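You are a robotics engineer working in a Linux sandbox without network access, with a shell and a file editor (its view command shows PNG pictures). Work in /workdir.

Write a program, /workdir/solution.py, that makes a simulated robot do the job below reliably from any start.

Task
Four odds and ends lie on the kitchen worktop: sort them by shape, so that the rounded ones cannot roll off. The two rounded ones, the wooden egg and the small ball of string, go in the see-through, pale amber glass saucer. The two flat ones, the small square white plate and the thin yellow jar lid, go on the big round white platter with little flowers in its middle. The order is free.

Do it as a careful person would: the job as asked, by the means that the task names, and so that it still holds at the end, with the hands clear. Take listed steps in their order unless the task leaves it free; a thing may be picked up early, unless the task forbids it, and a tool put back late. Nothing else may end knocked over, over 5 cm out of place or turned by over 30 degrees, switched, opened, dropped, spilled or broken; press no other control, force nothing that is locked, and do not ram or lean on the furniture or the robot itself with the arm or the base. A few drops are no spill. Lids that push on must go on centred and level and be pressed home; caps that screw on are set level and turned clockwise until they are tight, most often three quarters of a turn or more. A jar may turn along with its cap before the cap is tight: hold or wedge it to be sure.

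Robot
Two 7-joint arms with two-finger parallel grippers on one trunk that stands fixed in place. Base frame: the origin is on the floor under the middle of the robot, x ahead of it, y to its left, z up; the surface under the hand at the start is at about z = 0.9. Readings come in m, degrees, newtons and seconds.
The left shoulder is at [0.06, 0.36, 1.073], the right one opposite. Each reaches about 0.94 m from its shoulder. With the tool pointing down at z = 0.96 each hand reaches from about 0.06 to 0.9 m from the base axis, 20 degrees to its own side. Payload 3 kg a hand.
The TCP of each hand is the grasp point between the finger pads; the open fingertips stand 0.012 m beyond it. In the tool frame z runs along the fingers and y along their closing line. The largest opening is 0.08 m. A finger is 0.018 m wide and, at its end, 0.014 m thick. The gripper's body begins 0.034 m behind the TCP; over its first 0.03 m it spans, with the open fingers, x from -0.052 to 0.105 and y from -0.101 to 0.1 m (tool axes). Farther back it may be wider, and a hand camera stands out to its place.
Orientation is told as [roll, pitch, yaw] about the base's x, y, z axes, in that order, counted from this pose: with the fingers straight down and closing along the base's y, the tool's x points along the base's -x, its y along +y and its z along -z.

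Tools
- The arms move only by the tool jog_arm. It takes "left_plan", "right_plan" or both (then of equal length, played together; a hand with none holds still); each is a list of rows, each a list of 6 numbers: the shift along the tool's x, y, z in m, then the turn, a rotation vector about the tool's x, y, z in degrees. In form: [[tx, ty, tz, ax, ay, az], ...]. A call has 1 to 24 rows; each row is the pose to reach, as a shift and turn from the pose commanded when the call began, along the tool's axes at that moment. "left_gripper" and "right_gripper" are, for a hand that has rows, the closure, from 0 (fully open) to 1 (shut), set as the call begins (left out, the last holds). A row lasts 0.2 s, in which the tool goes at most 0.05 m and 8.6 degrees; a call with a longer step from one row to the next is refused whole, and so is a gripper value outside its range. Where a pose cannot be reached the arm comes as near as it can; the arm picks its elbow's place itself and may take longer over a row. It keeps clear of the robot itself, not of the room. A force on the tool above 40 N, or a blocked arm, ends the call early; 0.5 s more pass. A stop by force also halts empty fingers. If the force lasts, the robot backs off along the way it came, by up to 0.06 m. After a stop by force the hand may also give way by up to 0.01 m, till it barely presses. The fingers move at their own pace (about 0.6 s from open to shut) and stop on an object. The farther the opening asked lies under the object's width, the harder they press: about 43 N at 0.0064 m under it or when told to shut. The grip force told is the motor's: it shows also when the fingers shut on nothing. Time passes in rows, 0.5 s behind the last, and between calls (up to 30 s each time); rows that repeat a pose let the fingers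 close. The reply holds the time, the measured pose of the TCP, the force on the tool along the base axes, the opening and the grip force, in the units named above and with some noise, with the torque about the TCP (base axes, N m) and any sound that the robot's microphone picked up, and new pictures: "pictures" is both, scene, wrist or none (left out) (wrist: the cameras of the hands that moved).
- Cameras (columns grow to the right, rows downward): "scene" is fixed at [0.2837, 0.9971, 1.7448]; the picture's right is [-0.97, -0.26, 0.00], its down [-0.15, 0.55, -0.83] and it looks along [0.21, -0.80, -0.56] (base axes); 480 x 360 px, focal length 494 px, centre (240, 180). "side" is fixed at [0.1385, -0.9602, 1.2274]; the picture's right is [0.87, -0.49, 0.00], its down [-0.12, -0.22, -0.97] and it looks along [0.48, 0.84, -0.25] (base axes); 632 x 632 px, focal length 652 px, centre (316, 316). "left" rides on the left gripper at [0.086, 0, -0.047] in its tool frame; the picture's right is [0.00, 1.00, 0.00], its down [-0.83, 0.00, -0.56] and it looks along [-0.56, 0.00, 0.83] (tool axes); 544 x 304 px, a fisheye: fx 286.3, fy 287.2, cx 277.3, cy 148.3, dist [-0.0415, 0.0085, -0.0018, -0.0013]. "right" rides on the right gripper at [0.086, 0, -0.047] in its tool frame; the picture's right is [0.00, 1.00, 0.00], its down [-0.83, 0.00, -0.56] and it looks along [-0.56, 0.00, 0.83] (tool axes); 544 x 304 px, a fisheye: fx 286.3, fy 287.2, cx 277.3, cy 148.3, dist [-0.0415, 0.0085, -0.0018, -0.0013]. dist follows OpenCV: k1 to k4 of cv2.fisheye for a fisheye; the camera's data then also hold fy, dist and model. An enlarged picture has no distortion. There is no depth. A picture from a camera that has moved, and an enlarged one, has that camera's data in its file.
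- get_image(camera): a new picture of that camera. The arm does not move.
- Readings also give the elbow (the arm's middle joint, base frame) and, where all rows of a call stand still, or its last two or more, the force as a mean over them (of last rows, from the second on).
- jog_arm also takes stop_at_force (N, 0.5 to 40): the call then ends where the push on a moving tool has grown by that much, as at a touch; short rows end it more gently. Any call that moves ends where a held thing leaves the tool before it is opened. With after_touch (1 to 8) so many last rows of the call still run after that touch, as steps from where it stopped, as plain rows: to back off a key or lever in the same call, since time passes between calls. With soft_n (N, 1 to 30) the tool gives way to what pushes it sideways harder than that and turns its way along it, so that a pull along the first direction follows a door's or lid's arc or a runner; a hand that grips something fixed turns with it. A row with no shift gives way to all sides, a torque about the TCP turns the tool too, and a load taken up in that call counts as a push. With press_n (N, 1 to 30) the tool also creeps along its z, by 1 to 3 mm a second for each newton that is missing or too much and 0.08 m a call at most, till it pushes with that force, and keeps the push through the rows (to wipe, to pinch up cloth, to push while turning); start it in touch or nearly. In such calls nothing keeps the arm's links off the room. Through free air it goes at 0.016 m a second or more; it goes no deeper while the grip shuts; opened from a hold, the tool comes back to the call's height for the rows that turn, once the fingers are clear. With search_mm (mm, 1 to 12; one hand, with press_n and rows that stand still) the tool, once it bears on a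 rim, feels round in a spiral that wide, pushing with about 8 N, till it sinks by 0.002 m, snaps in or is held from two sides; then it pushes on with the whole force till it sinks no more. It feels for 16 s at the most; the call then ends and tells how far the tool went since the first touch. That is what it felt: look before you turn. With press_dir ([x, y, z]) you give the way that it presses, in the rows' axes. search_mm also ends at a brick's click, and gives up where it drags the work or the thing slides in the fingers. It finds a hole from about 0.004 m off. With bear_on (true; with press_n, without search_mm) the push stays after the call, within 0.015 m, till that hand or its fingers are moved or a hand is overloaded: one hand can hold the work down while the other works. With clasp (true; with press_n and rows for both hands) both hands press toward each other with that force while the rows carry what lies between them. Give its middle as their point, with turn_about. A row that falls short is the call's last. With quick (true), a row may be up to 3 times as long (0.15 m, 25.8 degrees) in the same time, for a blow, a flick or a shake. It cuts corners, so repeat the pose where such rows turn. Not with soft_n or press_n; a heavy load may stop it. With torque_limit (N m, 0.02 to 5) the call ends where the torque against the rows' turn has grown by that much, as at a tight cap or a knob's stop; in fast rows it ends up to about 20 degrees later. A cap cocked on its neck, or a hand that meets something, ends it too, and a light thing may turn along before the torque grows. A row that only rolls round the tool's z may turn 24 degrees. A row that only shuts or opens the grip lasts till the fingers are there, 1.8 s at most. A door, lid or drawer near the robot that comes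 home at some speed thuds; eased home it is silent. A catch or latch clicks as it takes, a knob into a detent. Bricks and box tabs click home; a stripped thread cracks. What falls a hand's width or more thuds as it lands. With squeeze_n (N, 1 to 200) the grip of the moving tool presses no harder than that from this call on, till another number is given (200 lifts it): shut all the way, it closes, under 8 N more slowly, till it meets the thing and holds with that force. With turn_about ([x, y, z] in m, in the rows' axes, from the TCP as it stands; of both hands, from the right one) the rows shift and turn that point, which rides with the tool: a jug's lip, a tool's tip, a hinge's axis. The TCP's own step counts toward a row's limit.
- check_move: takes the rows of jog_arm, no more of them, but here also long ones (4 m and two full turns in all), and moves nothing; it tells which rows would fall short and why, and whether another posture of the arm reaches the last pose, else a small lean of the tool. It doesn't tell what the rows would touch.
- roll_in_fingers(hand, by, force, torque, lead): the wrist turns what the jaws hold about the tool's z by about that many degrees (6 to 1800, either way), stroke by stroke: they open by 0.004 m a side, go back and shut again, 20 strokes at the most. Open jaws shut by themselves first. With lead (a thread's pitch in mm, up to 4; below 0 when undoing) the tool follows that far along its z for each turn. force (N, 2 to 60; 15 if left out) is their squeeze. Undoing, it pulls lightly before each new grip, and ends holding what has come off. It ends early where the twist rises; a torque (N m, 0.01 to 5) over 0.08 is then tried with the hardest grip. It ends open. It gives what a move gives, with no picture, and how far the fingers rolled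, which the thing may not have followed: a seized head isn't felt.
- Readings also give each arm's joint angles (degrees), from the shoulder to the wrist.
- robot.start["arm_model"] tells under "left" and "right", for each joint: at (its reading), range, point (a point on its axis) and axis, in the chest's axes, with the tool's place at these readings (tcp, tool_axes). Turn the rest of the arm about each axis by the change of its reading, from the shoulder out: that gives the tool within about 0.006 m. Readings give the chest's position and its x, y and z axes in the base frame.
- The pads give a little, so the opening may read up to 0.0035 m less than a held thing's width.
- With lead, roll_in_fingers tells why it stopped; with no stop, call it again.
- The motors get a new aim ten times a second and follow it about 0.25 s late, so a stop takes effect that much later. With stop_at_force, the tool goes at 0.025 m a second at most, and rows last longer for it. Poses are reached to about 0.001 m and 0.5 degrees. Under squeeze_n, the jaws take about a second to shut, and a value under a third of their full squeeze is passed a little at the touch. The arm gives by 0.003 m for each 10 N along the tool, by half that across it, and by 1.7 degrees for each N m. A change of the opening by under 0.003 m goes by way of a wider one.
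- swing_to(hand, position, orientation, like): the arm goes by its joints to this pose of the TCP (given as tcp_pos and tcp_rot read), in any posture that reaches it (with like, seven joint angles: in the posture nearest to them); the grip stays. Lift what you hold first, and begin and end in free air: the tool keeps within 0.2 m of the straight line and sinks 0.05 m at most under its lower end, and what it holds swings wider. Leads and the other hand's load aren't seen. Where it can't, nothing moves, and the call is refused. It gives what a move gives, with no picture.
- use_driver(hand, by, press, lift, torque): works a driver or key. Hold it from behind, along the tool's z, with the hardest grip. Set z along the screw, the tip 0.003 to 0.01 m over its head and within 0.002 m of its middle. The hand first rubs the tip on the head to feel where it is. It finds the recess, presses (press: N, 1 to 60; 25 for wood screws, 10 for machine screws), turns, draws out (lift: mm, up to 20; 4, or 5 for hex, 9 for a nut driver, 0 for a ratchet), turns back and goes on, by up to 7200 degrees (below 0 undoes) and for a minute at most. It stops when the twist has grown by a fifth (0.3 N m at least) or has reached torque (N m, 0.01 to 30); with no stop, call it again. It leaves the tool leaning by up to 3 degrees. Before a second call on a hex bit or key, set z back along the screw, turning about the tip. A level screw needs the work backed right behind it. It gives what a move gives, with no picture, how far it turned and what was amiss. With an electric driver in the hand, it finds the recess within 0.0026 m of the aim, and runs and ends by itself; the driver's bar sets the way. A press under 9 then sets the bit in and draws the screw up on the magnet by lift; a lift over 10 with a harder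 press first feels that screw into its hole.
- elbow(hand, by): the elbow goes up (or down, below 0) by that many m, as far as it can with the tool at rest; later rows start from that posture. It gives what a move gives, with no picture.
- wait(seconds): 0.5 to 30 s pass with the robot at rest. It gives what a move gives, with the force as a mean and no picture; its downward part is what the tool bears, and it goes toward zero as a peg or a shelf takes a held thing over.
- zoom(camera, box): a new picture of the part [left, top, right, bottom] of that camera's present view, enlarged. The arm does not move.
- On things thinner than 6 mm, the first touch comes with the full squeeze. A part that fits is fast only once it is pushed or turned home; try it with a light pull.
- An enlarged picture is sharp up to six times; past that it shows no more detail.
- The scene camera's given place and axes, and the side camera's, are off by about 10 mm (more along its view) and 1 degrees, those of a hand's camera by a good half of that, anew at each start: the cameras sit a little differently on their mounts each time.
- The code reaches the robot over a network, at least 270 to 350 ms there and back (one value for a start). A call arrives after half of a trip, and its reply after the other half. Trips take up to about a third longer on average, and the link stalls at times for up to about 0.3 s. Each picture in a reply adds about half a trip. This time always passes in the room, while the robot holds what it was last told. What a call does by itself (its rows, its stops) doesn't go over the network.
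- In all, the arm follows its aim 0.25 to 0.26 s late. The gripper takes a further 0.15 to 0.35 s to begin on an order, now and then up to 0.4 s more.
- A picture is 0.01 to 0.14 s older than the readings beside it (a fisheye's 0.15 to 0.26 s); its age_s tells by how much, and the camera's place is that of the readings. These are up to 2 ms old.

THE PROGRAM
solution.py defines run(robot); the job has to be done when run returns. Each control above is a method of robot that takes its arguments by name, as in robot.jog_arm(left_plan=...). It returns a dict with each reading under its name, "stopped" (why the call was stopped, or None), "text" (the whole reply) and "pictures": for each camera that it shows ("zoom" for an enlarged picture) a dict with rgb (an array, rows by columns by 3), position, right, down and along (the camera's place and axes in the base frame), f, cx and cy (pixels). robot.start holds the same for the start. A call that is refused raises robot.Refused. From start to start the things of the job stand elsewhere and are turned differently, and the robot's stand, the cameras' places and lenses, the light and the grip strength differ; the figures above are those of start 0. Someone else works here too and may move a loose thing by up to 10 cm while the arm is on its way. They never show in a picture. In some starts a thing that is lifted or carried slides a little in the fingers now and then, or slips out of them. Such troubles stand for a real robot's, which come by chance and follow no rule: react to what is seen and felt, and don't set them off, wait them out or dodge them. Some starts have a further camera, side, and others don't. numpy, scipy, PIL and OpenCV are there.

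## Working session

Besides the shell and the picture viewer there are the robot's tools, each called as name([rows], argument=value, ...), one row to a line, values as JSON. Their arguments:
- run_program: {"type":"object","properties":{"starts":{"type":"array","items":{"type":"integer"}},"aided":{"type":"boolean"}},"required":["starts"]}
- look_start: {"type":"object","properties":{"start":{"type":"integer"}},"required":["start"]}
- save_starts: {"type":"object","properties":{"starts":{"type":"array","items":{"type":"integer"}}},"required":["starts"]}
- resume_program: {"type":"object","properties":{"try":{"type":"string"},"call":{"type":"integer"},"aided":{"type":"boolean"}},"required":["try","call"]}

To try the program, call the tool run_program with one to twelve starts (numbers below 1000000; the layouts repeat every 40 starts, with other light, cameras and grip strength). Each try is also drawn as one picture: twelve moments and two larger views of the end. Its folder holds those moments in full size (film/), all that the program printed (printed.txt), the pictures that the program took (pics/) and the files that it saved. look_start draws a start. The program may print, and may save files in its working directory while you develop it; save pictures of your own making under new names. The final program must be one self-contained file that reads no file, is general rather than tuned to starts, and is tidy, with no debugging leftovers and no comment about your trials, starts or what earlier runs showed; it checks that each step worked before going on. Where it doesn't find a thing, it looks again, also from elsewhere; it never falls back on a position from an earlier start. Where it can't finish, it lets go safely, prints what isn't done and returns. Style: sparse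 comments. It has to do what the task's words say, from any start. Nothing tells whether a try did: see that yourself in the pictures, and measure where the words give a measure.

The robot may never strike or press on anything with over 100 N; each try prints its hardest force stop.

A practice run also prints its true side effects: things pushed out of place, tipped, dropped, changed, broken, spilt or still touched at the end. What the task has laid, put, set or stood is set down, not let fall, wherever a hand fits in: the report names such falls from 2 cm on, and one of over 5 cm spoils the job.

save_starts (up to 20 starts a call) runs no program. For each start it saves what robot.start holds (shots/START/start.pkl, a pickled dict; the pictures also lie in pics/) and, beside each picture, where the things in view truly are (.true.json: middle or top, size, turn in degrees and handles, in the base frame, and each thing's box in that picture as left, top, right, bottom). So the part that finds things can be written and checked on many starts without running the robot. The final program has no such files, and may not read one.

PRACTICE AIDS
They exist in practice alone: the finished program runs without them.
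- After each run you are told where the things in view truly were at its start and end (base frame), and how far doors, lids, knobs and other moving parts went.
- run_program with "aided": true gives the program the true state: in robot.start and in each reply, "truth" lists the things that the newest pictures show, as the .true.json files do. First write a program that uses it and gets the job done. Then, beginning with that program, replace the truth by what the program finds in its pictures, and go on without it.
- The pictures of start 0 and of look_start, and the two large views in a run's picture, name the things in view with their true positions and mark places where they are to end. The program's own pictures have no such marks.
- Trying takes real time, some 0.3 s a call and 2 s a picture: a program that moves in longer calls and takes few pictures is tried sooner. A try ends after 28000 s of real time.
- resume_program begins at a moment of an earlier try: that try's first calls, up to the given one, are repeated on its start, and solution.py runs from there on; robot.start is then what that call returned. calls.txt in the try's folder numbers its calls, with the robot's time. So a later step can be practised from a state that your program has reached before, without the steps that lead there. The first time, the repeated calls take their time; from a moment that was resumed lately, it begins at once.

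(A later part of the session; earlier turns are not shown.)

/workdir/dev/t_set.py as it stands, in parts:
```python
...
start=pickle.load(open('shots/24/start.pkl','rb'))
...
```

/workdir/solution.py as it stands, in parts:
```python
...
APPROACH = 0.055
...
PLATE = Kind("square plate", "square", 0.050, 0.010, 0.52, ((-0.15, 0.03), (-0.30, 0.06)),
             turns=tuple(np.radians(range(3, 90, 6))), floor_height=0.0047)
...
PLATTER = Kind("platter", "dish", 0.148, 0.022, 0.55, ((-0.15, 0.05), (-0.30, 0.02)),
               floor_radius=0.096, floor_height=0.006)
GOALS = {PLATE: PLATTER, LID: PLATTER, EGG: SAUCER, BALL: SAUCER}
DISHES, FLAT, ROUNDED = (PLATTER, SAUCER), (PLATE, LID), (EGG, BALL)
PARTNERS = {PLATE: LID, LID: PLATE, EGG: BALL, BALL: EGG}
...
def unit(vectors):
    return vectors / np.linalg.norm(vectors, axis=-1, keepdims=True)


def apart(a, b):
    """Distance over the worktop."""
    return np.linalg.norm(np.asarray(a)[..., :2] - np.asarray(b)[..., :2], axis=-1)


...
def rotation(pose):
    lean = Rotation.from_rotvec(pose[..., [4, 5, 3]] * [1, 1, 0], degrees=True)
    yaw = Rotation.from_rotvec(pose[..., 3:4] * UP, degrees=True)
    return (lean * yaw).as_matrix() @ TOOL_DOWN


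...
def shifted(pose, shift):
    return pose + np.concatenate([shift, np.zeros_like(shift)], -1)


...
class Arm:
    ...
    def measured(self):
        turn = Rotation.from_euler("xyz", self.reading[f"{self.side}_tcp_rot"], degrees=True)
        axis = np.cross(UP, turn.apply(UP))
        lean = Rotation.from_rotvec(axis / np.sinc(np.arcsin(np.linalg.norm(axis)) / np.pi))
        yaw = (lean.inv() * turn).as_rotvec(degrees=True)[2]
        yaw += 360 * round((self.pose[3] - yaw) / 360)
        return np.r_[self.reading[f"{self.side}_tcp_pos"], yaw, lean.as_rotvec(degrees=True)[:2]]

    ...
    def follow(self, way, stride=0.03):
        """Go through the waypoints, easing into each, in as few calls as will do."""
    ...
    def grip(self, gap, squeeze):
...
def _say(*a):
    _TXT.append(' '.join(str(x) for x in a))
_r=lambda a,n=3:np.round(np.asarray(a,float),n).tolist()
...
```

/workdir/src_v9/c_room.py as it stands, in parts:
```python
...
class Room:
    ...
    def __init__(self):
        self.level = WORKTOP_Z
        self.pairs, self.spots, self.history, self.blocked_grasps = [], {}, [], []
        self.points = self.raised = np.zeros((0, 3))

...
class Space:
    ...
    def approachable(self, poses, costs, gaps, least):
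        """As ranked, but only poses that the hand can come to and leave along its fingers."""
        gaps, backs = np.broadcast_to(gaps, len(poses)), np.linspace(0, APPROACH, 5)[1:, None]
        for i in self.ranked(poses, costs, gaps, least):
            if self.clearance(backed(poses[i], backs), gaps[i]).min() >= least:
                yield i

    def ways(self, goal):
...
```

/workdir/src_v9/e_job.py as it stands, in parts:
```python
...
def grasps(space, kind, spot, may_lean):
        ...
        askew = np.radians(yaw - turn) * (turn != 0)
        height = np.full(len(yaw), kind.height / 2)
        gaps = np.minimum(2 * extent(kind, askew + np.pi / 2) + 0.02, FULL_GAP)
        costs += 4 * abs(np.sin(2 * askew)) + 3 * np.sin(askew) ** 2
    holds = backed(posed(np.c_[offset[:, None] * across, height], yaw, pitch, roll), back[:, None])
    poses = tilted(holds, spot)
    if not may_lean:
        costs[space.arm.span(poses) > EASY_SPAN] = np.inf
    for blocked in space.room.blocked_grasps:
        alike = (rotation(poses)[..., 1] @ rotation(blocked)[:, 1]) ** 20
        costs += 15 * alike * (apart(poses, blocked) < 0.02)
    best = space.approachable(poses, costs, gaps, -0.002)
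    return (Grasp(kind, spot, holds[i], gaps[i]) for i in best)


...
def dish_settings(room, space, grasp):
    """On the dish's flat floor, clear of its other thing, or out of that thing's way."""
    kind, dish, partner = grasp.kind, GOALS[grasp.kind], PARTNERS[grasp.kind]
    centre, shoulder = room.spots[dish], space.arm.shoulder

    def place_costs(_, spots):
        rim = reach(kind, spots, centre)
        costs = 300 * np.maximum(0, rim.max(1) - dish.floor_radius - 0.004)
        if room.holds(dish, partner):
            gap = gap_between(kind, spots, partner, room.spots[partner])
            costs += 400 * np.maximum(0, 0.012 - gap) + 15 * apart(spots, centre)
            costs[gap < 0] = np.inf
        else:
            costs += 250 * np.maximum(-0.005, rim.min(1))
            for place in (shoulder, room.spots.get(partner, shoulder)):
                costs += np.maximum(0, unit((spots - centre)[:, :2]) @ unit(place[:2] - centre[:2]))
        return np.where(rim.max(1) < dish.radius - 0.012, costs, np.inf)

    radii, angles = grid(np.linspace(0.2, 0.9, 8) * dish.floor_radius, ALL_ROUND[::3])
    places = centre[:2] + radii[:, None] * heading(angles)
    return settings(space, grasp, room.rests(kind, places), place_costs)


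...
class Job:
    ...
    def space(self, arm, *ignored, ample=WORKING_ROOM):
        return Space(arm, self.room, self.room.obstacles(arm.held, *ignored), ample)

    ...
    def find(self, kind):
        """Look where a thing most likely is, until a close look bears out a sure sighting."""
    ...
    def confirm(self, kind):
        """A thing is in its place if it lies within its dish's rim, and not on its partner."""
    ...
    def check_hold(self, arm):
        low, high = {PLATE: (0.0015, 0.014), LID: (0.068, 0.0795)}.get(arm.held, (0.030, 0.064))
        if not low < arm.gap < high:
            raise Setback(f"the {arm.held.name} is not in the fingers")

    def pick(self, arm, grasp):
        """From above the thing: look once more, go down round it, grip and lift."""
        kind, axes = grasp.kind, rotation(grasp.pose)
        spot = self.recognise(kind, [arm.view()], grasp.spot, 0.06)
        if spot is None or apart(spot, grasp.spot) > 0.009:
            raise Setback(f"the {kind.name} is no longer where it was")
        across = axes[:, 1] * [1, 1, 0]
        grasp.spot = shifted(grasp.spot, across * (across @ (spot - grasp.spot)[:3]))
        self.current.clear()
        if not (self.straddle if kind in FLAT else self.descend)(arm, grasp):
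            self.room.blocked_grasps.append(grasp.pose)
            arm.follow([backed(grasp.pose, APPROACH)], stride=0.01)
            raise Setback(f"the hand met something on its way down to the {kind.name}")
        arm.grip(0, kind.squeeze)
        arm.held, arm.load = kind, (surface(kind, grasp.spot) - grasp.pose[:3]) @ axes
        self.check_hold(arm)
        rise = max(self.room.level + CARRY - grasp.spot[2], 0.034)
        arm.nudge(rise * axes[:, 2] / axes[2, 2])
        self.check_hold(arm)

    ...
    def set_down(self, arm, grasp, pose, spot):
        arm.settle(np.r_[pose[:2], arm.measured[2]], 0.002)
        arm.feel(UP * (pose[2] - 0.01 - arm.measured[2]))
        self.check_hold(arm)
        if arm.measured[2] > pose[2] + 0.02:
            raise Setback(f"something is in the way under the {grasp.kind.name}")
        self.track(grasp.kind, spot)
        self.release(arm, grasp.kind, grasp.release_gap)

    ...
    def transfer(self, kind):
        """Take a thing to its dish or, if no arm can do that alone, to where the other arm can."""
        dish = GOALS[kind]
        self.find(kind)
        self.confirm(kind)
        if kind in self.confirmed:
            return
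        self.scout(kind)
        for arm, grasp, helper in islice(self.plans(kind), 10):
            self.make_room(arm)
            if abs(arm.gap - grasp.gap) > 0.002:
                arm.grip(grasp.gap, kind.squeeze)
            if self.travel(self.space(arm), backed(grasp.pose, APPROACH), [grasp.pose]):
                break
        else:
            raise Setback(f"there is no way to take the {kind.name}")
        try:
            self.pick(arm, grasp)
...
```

```bash
cd /workdir && python3 - <<'EOF'
def sub(path, old, new):
    s=open(path).read(); assert s.count(old)==1,(path,old,s.count(old)); open(path,'w').write(s.replace(old,new))
sub('src/e_job.py','''    for blocked in space.room.blocked_grasps:
        alike = (rotation(poses)[..., 1] @ rotation(blocked)[:, 1]) ** 20
        costs += 15 * alike * (apart(poses, blocked) < 0.02)
''','')
sub('src/c_room.py','''        gaps, backs = np.broadcast_to(gaps, len(poses)), np.linspace(0, APPROACH, 5)[1:, None]
''','''        gaps, backs = np.broadcast_to(gaps, len(poses)), np.linspace(0, APPROACH, 5)[1:, None]
        for blocked in self.room.blocked_poses:
            alike = (rotation(poses)[..., 1] @ rotation(blocked)[:, 1]) ** 20
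            costs = costs + 15 * alike * (apart(poses, blocked) < 0.02)
''')
sub('src/c_room.py','self.blocked_grasps = [], {}, [], []','self.blocked_poses = [], {}, [], []')
sub('src/e_job.py','self.room.blocked_grasps.append(grasp.pose)','self.room.blocked_poses.append(grasp.pose)')
sub('src/e_job.py','''        if arm.measured[2] > pose[2] + 0.02:
''','''        if arm.measured[2] > pose[2] + 0.02:
            self.room.blocked_poses.append(pose)
''')
sub('src/e_job.py','np.linspace(0.2, 0.9, 8) * dish.floor_radius','np.linspace(0.2, 1.0, 9) * dish.floor_radius')
sub('src/e_job.py','''        """Take a thing to its dish or, if no arm can do that alone, to where the other arm can."""
        dish = GOALS[kind]
        self.find(kind)
        self.confirm(kind)
''','''        """Take a thing to its dish or, if no arm can do that alone, to where the other arm can.

        A flat thing that has slipped onto the platter is laid anew if the other still needs room.
        """
        dish = GOALS[kind]
        self.find(kind)
        if kind in ROUNDED or PARTNERS[kind] in self.confirmed:
            self.confirm(kind)
''')
EOF
python3 dev/t_set.py | tail -4
cat > dev/inject.py <<'EOF'

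# ---- dev only: drop the plate once over the platter, to practise the recovery
_hover0=Job.hover; _DROPPED=[]
def _hover(self,space,options):
    pose,spot=_hover0(self,space,options)
    arm=space.arm
    if arm.held is PLATE and not _DROPPED:
        _DROPPED.append(1)
        rng=np.random.default_rng(int(abs(arm.robot.start['left_tcp_pos'][0])*1e4))
        c=self.room.spots[PLATTER]; toward=unit(arm.shoulder[:2]-c[:2])
        aim=c[:2]+rng.choice([0,0.03,0.055])*toward+rng.normal(0,0.006,2)
        _say('INJECT',_r(aim-c[:2]))
        arm.follow([shifted(arm.pose,np.r_[aim-spot[:2],0])],stride=0.016)
        arm.grip(0.03,28)
        arm.follow([shifted(arm.pose,np.r_[0,0,0.005])])
        self.check_hold(arm)
    return pose,spot
Job.hover=_hover
EOF
./build.sh dev && cat dev/inject.py >> solution.py
```

```text
[0.709 0.23 ] pose [ 0.802  0.23   0.92  19.   ] r 0.038 own [0.022 0.006] true -0.005
[0.709 0.23 ] pose [  0.79    0.168   0.921 -70.   ] r 0.067 own [0.008 0.017] true -0.005
[0.725 0.191] pose [   0.798    0.264    0.92  -130.   ] r 0.048 own [0.021 0.01 ] true -0.005
n 25 <0: 8 <5mm 8 none 0
1511 solution.py
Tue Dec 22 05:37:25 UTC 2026
```

run_program(starts=[144,161,165,167], aided=true)

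```text
start 144: the program ran to its end; ended at 465 s after 202 calls; force stops 0; side effects: none; picture: runs/033_start144/film.png
truly, at the start (base frame, m): darning egg middle [0.578, 0.324, 0.92], turned 2.0 degrees; amber glass saucer middle [0.324, 0.526, 0.911], turned -39.0 degrees; small ball of kitchen string middle [0.624, 0.403, 0.921], turned -97.0 degrees; pulp tray middle [0.477, 0.439, 0.905], turned -163.0 degrees; floral cake platter middle [0.764, 0.23, 0.911], turned -135.0 degrees; spare jar lid middle [0.223, 0.701, 0.905], turned 107.0 degrees; murex shell middle [0.561, 0.653, 0.963], turned -73.0 degrees; wicker table mat middle [0.555, 0.675, 0.904], turned -135.0 degrees; upturned steel saucepan middle [0.801, -0.066, 0.962], turned -159.0 degrees; left tilt-out flap middle [0.55, -0.175, 0.787], turned to -0.0 degrees (shut 0.0, open 40.0); washing machine programme dial middle [0.315, 0.448, 0.772], turned to -0.0 degrees (shut 0.0, open 210.0); dishwasher programme dial middle [0.649, 0.113, 0.782], turned to 0.0 degrees (shut 0.0, open 210.0); washing machine temperature dial middle [0.248, 0.515, 0.774], turned to -0.0 degrees (shut 0.0, open 210.0)
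truly, at the end (base frame, m): darning egg middle [0.318, 0.538, 0.925], turned 1.0 degrees; amber glass saucer middle [0.324, 0.526, 0.911], turned -39.0 degrees; small ball of kitchen string middle [0.359, 0.527, 0.926], turned -97.0 degrees; pulp tray middle [0.722, 0.249, 0.914], turned -169.0 degrees; floral cake platter middle [0.764, 0.23, 0.911], turned -135.0 degrees; spare jar lid middle [0.761, 0.154, 0.914], turned 123.0 degrees; murex shell middle [0.561, 0.653, 0.963], turned -73.0 degrees; washing machine programme dial middle [0.315, 0.448, 0.772], turned to -0.0 degrees (shut 0.0, open 210.0); dishwasher load dial middle [0.451, 0.311, 0.768], turned to 0.0 degrees (shut 0.0, open 90.0); dishwasher start button middle [0.416, 0.353, 0.755], slid to -0.0 (shut 0.0, open 0.004); watering can middle [0.405, -0.697, 0.905], turned -171.0 degrees; right tilt-out flap middle [0.214, -0.51, 0.787], turned to -0.0 degrees (shut 0.0, open 40.0); washing machine temperature dial middle [0.248, 0.515, 0.774], turned to -0.0 degrees (shut 0.0, open 210.0); wicker table mat middle [0.555, 0.675, 0.904], turned -135.0 degrees
truly, parts that move: left tilt-out flap turns from 0 (shut) to 40 (open) degrees: -0 at the start, -0 to -0 on the way, -0 at the end; washing machine programme dial turns from 0 (shut) to 210 (open) degrees: -0 at the start, -0 to -0 on the way, -0 at the end; dishwasher programme dial turns from 0 (shut) to 210 (open) degrees: 0 at the start, 0 to 0 on the way, 0 at the end; washing machine temperature dial turns from 0 (shut) to 210 (open) degrees: -0 at the start, -0 to -0 on the way, -0 at the end; right tilt-out flap turns from 0 (shut) to 40 (open) degrees: -0 at the start, -0 to -0 on the way, -0 at the end; dishwasher load dial turns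 from 0 (shut) to 90 (open) degrees: 0 at the start, 0 to 0 on the way, 0 at the end; dishwasher start button slides from 0 (shut) to 4 (open) mm: -0 at the start, -0 to -0 on the way, -0 at the end; tap spout turns from 0 (shut) to 90 (open) degrees: 0 at the start, 0 to 0 on the way, 0 at the end
Setback: the square plate is no longer where it was.
Setback: the square plate is not in the fingers.
Done: the square plate lies in its place, the platter.
Done: the yellow lid lies in its place, the platter.
Done: the wooden egg lies in its place, the glass saucer.
Done: the ball of string lies in its place, the glass saucer.

start 161: the program ran to its end; ended at 459 s after 216 calls; force stops 0; side effects: none; picture: runs/033_start161/film.png
truly, at the start (base frame, m): darning egg middle [0.45, 0.336, 0.92], turned 136.0 degrees; amber glass saucer middle [0.382, 0.467, 0.911], turned -52.0 degrees; small ball of kitchen string middle [0.711, 0.428, 0.921], turned -96.0 degrees; pulp tray middle [0.573, 0.276, 0.905], turned -135.0 degrees; floral cake platter middle [0.8, 0.195, 0.911], turned -135.0 degrees; spare jar lid middle [0.315, 0.638, 0.905], turned -170.0 degrees; murex shell middle [0.596, 0.618, 0.963], turned -73.0 degrees; washing machine temperature dial middle [0.283, 0.48, 0.774], turned to -0.0 degrees (shut 0.0, open 210.0); washing machine programme dial middle [0.35, 0.413, 0.772], turned to -0.0 degrees (shut 0.0, open 210.0); wicker table mat middle [0.59, 0.64, 0.904], turned -135.0 degrees; washing machine spin dial middle [0.23, 0.533, 0.774], turned to -0.0 degrees (shut 0.0, open 90.0); cheese cube middle [0.155, 0.778, 0.919], turned -153.0 degrees; washing machine start button middle [0.177, 0.593, 0.772], slid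 to -0.0 (shut 0.0, open 0.004); cheese cube middle [0.191, 0.813, 0.919], turned -126.0 degrees; dishwasher start button middle [0.451, 0.318, 0.755], slid to -0.0 (shut 0.0, open 0.004); small cheese board middle [0.191, 0.813, 0.904], turned -45.0 degrees
truly, at the end (base frame, m): darning egg middle [0.394, 0.482, 0.925], turned 136.0 degrees; amber glass saucer middle [0.382, 0.467, 0.911], turned -52.0 degrees; small ball of kitchen string middle [0.349, 0.454, 0.926], turned -81.0 degrees; pulp tray middle [0.77, 0.167, 0.911], turned -135.0 degrees; floral cake platter middle [0.8, 0.195, 0.911], turned -135.0 degrees; spare jar lid middle [0.819, 0.25, 0.911], turned -140.0 degrees; murex shell middle [0.596, 0.618, 0.963], turned -73.0 degrees; washing machine programme dial middle [0.35, 0.413, 0.772], turned to -0.0 degrees (shut 0.0, open 210.0); washing machine temperature dial middle [0.283, 0.48, 0.774], turned to -0.0 degrees (shut 0.0, open 210.0); right tilt-out flap middle [0.25, -0.546, 0.787], turned to -0.0 degrees (shut 0.0, open 40.0); wicker table mat middle [0.59, 0.64, 0.904], turned -135.0 degrees; dishwasher start button middle [0.451, 0.318, 0.755], slid to -0.0 (shut 0.0, open 0.004); dishwasher load dial middle [0.487, 0.276, 0.768], turned to 0.0 degrees (shut 0.0, open 90.0); washing machine spin dial middle [0.23, 0.533, 0.774], turned to -0.0 degrees (shut 0.0, open 90.0)
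truly, parts that move: washing machine temperature dial turns from 0 (shut) to 210 (open) degrees: -0 at the start, -0 to -0 on the way, -0 at the end; washing machine programme dial turns from 0 (shut) to 210 (open) degrees: -0 at the start, -0 to -0 on the way, -0 at the end; washing machine spin dial turns from 0 (shut) to 90 (open) degrees: -0 at the start, -0 to -0 on the way, -0 at the end; washing machine start button slides from 0 (shut) to 4 (open) mm: -0 at the start, -0 to -0 on the way, -0 at the end; dishwasher start button slides from 0 (shut) to 4 (open) mm: -0 at the start, -0 to -0 on the way, -0 at the end; right tilt-out flap turns from 0 (shut) to 40 (open) degrees: -0 at the start, -0 to -0 on the way, -0 at the end; dishwasher load dial turns from 0 (shut) to 90 (open) degrees: 0 at the start, 0 to 0 on the way, 0 at the end; left tilt-out flap turns from 0 (shut) to 40 (open) degrees: -0 at the start, -0 to -0 on the way, -0 at the end
Setback: the square plate is not in the fingers.
Done: the square plate lies in its place, the platter.
Done: the yellow lid lies in its place, the platter.
Done: the wooden egg lies in its place, the glass saucer.
Done: the ball of string lies in its place, the glass saucer.

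start 165: the program ran to its end; ended at 478 s after 218 calls; force stops 0; side effects: none; picture: runs/033_start165/film.png
truly, at the start (base frame, m): darning egg middle [0.763, -0.236, 0.92], turned -97.0 degrees; amber glass saucer middle [0.67, -0.05, 0.911], turned -9.0 degrees; small ball of kitchen string middle [0.919, -0.237, 0.921], turned -101.0 degrees; pulp tray middle [0.65, -0.26, 0.905], turned 180.0 degrees; floral cake platter middle [0.753, -0.478, 0.911], turned 180.0 degrees; spare jar lid middle [0.657, 0.104, 0.905], turned -108.0 degrees; dishwasher programme dial middle [0.589, -0.479, 0.782], turned to 0.0 degrees (shut 0.0, open 210.0)
truly, at the end (base frame, m): darning egg middle [0.68, -0.052, 0.925], turned -97.0 degrees; amber glass saucer middle [0.669, -0.05, 0.911], turned -9.0 degrees; small ball of kitchen string middle [0.633, -0.066, 0.926], turned -87.0 degrees; pulp tray middle [0.754, -0.442, 0.911], turned 180.0 degrees; floral cake platter middle [0.753, -0.478, 0.911], turned 180.0 degrees; spare jar lid middle [0.731, -0.531, 0.911], turned -78.0 degrees; cheese cube middle [0.71, 0.39, 0.919], turned 162.0 degrees; cheese saucer middle [0.69, 0.52, 0.907], turned -90.0 degrees; left tilt-out flap middle [0.315, -0.613, 0.787], turned to -0.0 degrees (shut 0.0, open 40.0)
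truly, parts that move: dishwasher programme dial turns from 0 (shut) to 210 (open) degrees: 0 at the start, 0 to 0 on the way, 0 at the end; left tilt-out flap turns from 0 (shut) to 40 (open) degrees: -0 at the start, -0 to -0 on the way, -0 at the end; washing machine spin dial turns from 0 (shut) to 90 (open) degrees: -0 at the start, -0 to -0 on the way, -0 at the end; washing machine temperature dial turns from 0 (shut) to 210 (open) degrees: -0 at the start, -0 to -0 on the way, -0 at the end; cheese grater crank turns from 0 (shut) to 360 (open) degrees: -0.1 at the start, -0.1 to -0.1 on the way, -0.1 at the end; washing machine start button slides from 0 (shut) to 4 (open) mm: -0 at the start, -0 to -0 on the way, -0 at the end; dishwasher load dial turns from 0 (shut) to 90 (open) degrees: 0 at the start, 0 to 0 on the way, 0 at the end; dishwasher start button slides from 0 (shut) to 4 (open) mm: -0 at the start, -0 to -0 on the way, -0 at the end
Setback: the square plate is not in the fingers.
Done: the square plate lies in its place, the platter.
Done: the yellow lid lies in its place, the platter.
Done: the wooden egg lies in its place, the glass saucer.
Done: the ball of string lies in its place, the glass saucer.

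start 167: the program ran to its end; ended at 406 s after 202 calls; force stops 0; side effects: none; picture: runs/033_start167/film.png
truly, at the start (base frame, m): darning egg middle [0.722, -0.209, 0.92], turned -18.0 degrees; amber glass saucer middle [0.609, -0.024, 0.911], turned -53.0 degrees; small ball of kitchen string middle [0.801, -0.189, 0.921], turned 53.0 degrees; pulp tray middle [0.6, -0.21, 0.905], turned -180.0 degrees; floral cake platter middle [0.703, -0.428, 0.911], turned -180.0 degrees; spare jar lid middle [0.64, 0.236, 0.905], turned -148.0 degrees; murex shell middle [0.858, 0.016, 0.963], turned -118.0 degrees; wicker table mat middle [0.87, 0.035, 0.904], turned -180.0 degrees; dishwasher programme dial middle [0.539, -0.429, 0.782], turned to 0.0 degrees (shut 0.0, open 210.0); upturned steel saucepan middle [0.52, -0.663, 0.962], turned 156.0 degrees; dishwasher load dial middle [0.539, -0.149, 0.768], turned to 0.0 degrees (shut 0.0, open 90.0); washing machine programme dial middle [0.539, 0.044, 0.772], turned to -0.0 degrees (shut 0.0, open 210.0); washing machine temperature dial middle [0.539, 0.139, 0.774], turned to -0.0 degrees (shut 0.0, open 210.0)
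truly, at the end (base frame, m): darning egg middle [0.618, -0.006, 0.925], turned -18.0 degrees; amber glass saucer middle [0.609, -0.024, 0.911], turned -53.0 degrees; small ball of kitchen string middle [0.583, -0.049, 0.926], turned 53.0 degrees; pulp tray middle [0.704, -0.437, 0.911], turned -178.0 degrees; floral cake platter middle [0.703, -0.428, 0.911], turned 180.0 degrees; spare jar lid middle [0.702, -0.342, 0.916], turned -102.0 degrees; upturned steel saucepan middle [0.52, -0.663, 0.962], turned 156.0 degrees; cheese cube middle [0.66, 0.44, 0.919], turned 162.0 degrees; cheese saucer middle [0.64, 0.57, 0.907], turned -90.0 degrees; dishwasher programme dial middle [0.539, -0.429, 0.782], turned to 0.0 degrees (shut 0.0, open 210.0); left tilt-out flap middle [0.266, -0.563, 0.787], turned to -0.0 degrees (shut 0.0, open 40.0); cheese grater crank middle [0.737, 0.555, 1.042], turned to -0.1 degrees (shut 0.0, open 360.0); cheese cube middle [0.71, 0.44, 0.919], turned -171.0 degrees; small cheese board middle [0.71, 0.44, 0.904], turned -90.0 degrees
truly, parts that move: dishwasher programme dial turns from 0 (shut) to 210 (open) degrees: 0 at the start, 0 to 0 on the way, 0 at the end; dishwasher load dial turns from 0 (shut) to 90 (open) degrees: 0 at the start, 0 to 0 on the way, 0 at the end; washing machine programme dial turns from 0 (shut) to 210 (open) degrees: -0 at the start, -0 to -0 on the way, -0 at the end; washing machine temperature dial turns from 0 (shut) to 210 (open) degrees: -0 at the start, -0 to -0 on the way, -0 at the end; left tilt-out flap turns from 0 (shut) to 40 (open) degrees: -0 at the start, -0 to -0 on the way, -0 at the end; washing machine spin dial turns from 0 (shut) to 90 (open) degrees: -0 at the start, -0 to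 -0 on the way, -0 at the end; cheese grater crank turns from 0 (shut) to 360 (open) degrees: -0.1 at the start, -0.1 to -0.1 on the way, -0.1 at the end; washing machine start button slides from 0 (shut) to 4 (open) mm: -0 at the start, -0 to -0 on the way, -0 at the end
Setback: the right arm did not get through: stopped in row 11 (right hand): the held thing left the tool; the commanded pose is now the measured one.
Setback: the square plate is not in the fingers.
Done: the square plate lies in its place, the platter.
Done: the yellow lid lies in its place, the platter.
Done: the wooden egg lies in its place, the glass saucer.
Done: the ball of string lies in its place, the glass saucer.
```

```bash
cd /workdir && cat build.sh && ./build.sh && wc solution.py && awk 'length>100' solution.py | wc -l && grep -n -i -E "inject|debug|truth|trial|start [0-9]|open\(|pickle" solution.py
```

```text
#!/bin/sh
cd /workdir; cat src/*.py > solution.py
[ "$1" = dev ] && cat dev/debug.py >> solution.py
python3 -c "import ast;ast.parse(open('solution.py').read())" && wc -l solution.py; date
1423 solution.py
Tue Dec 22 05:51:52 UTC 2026
 1423  7885 68737 solution.py
0
```

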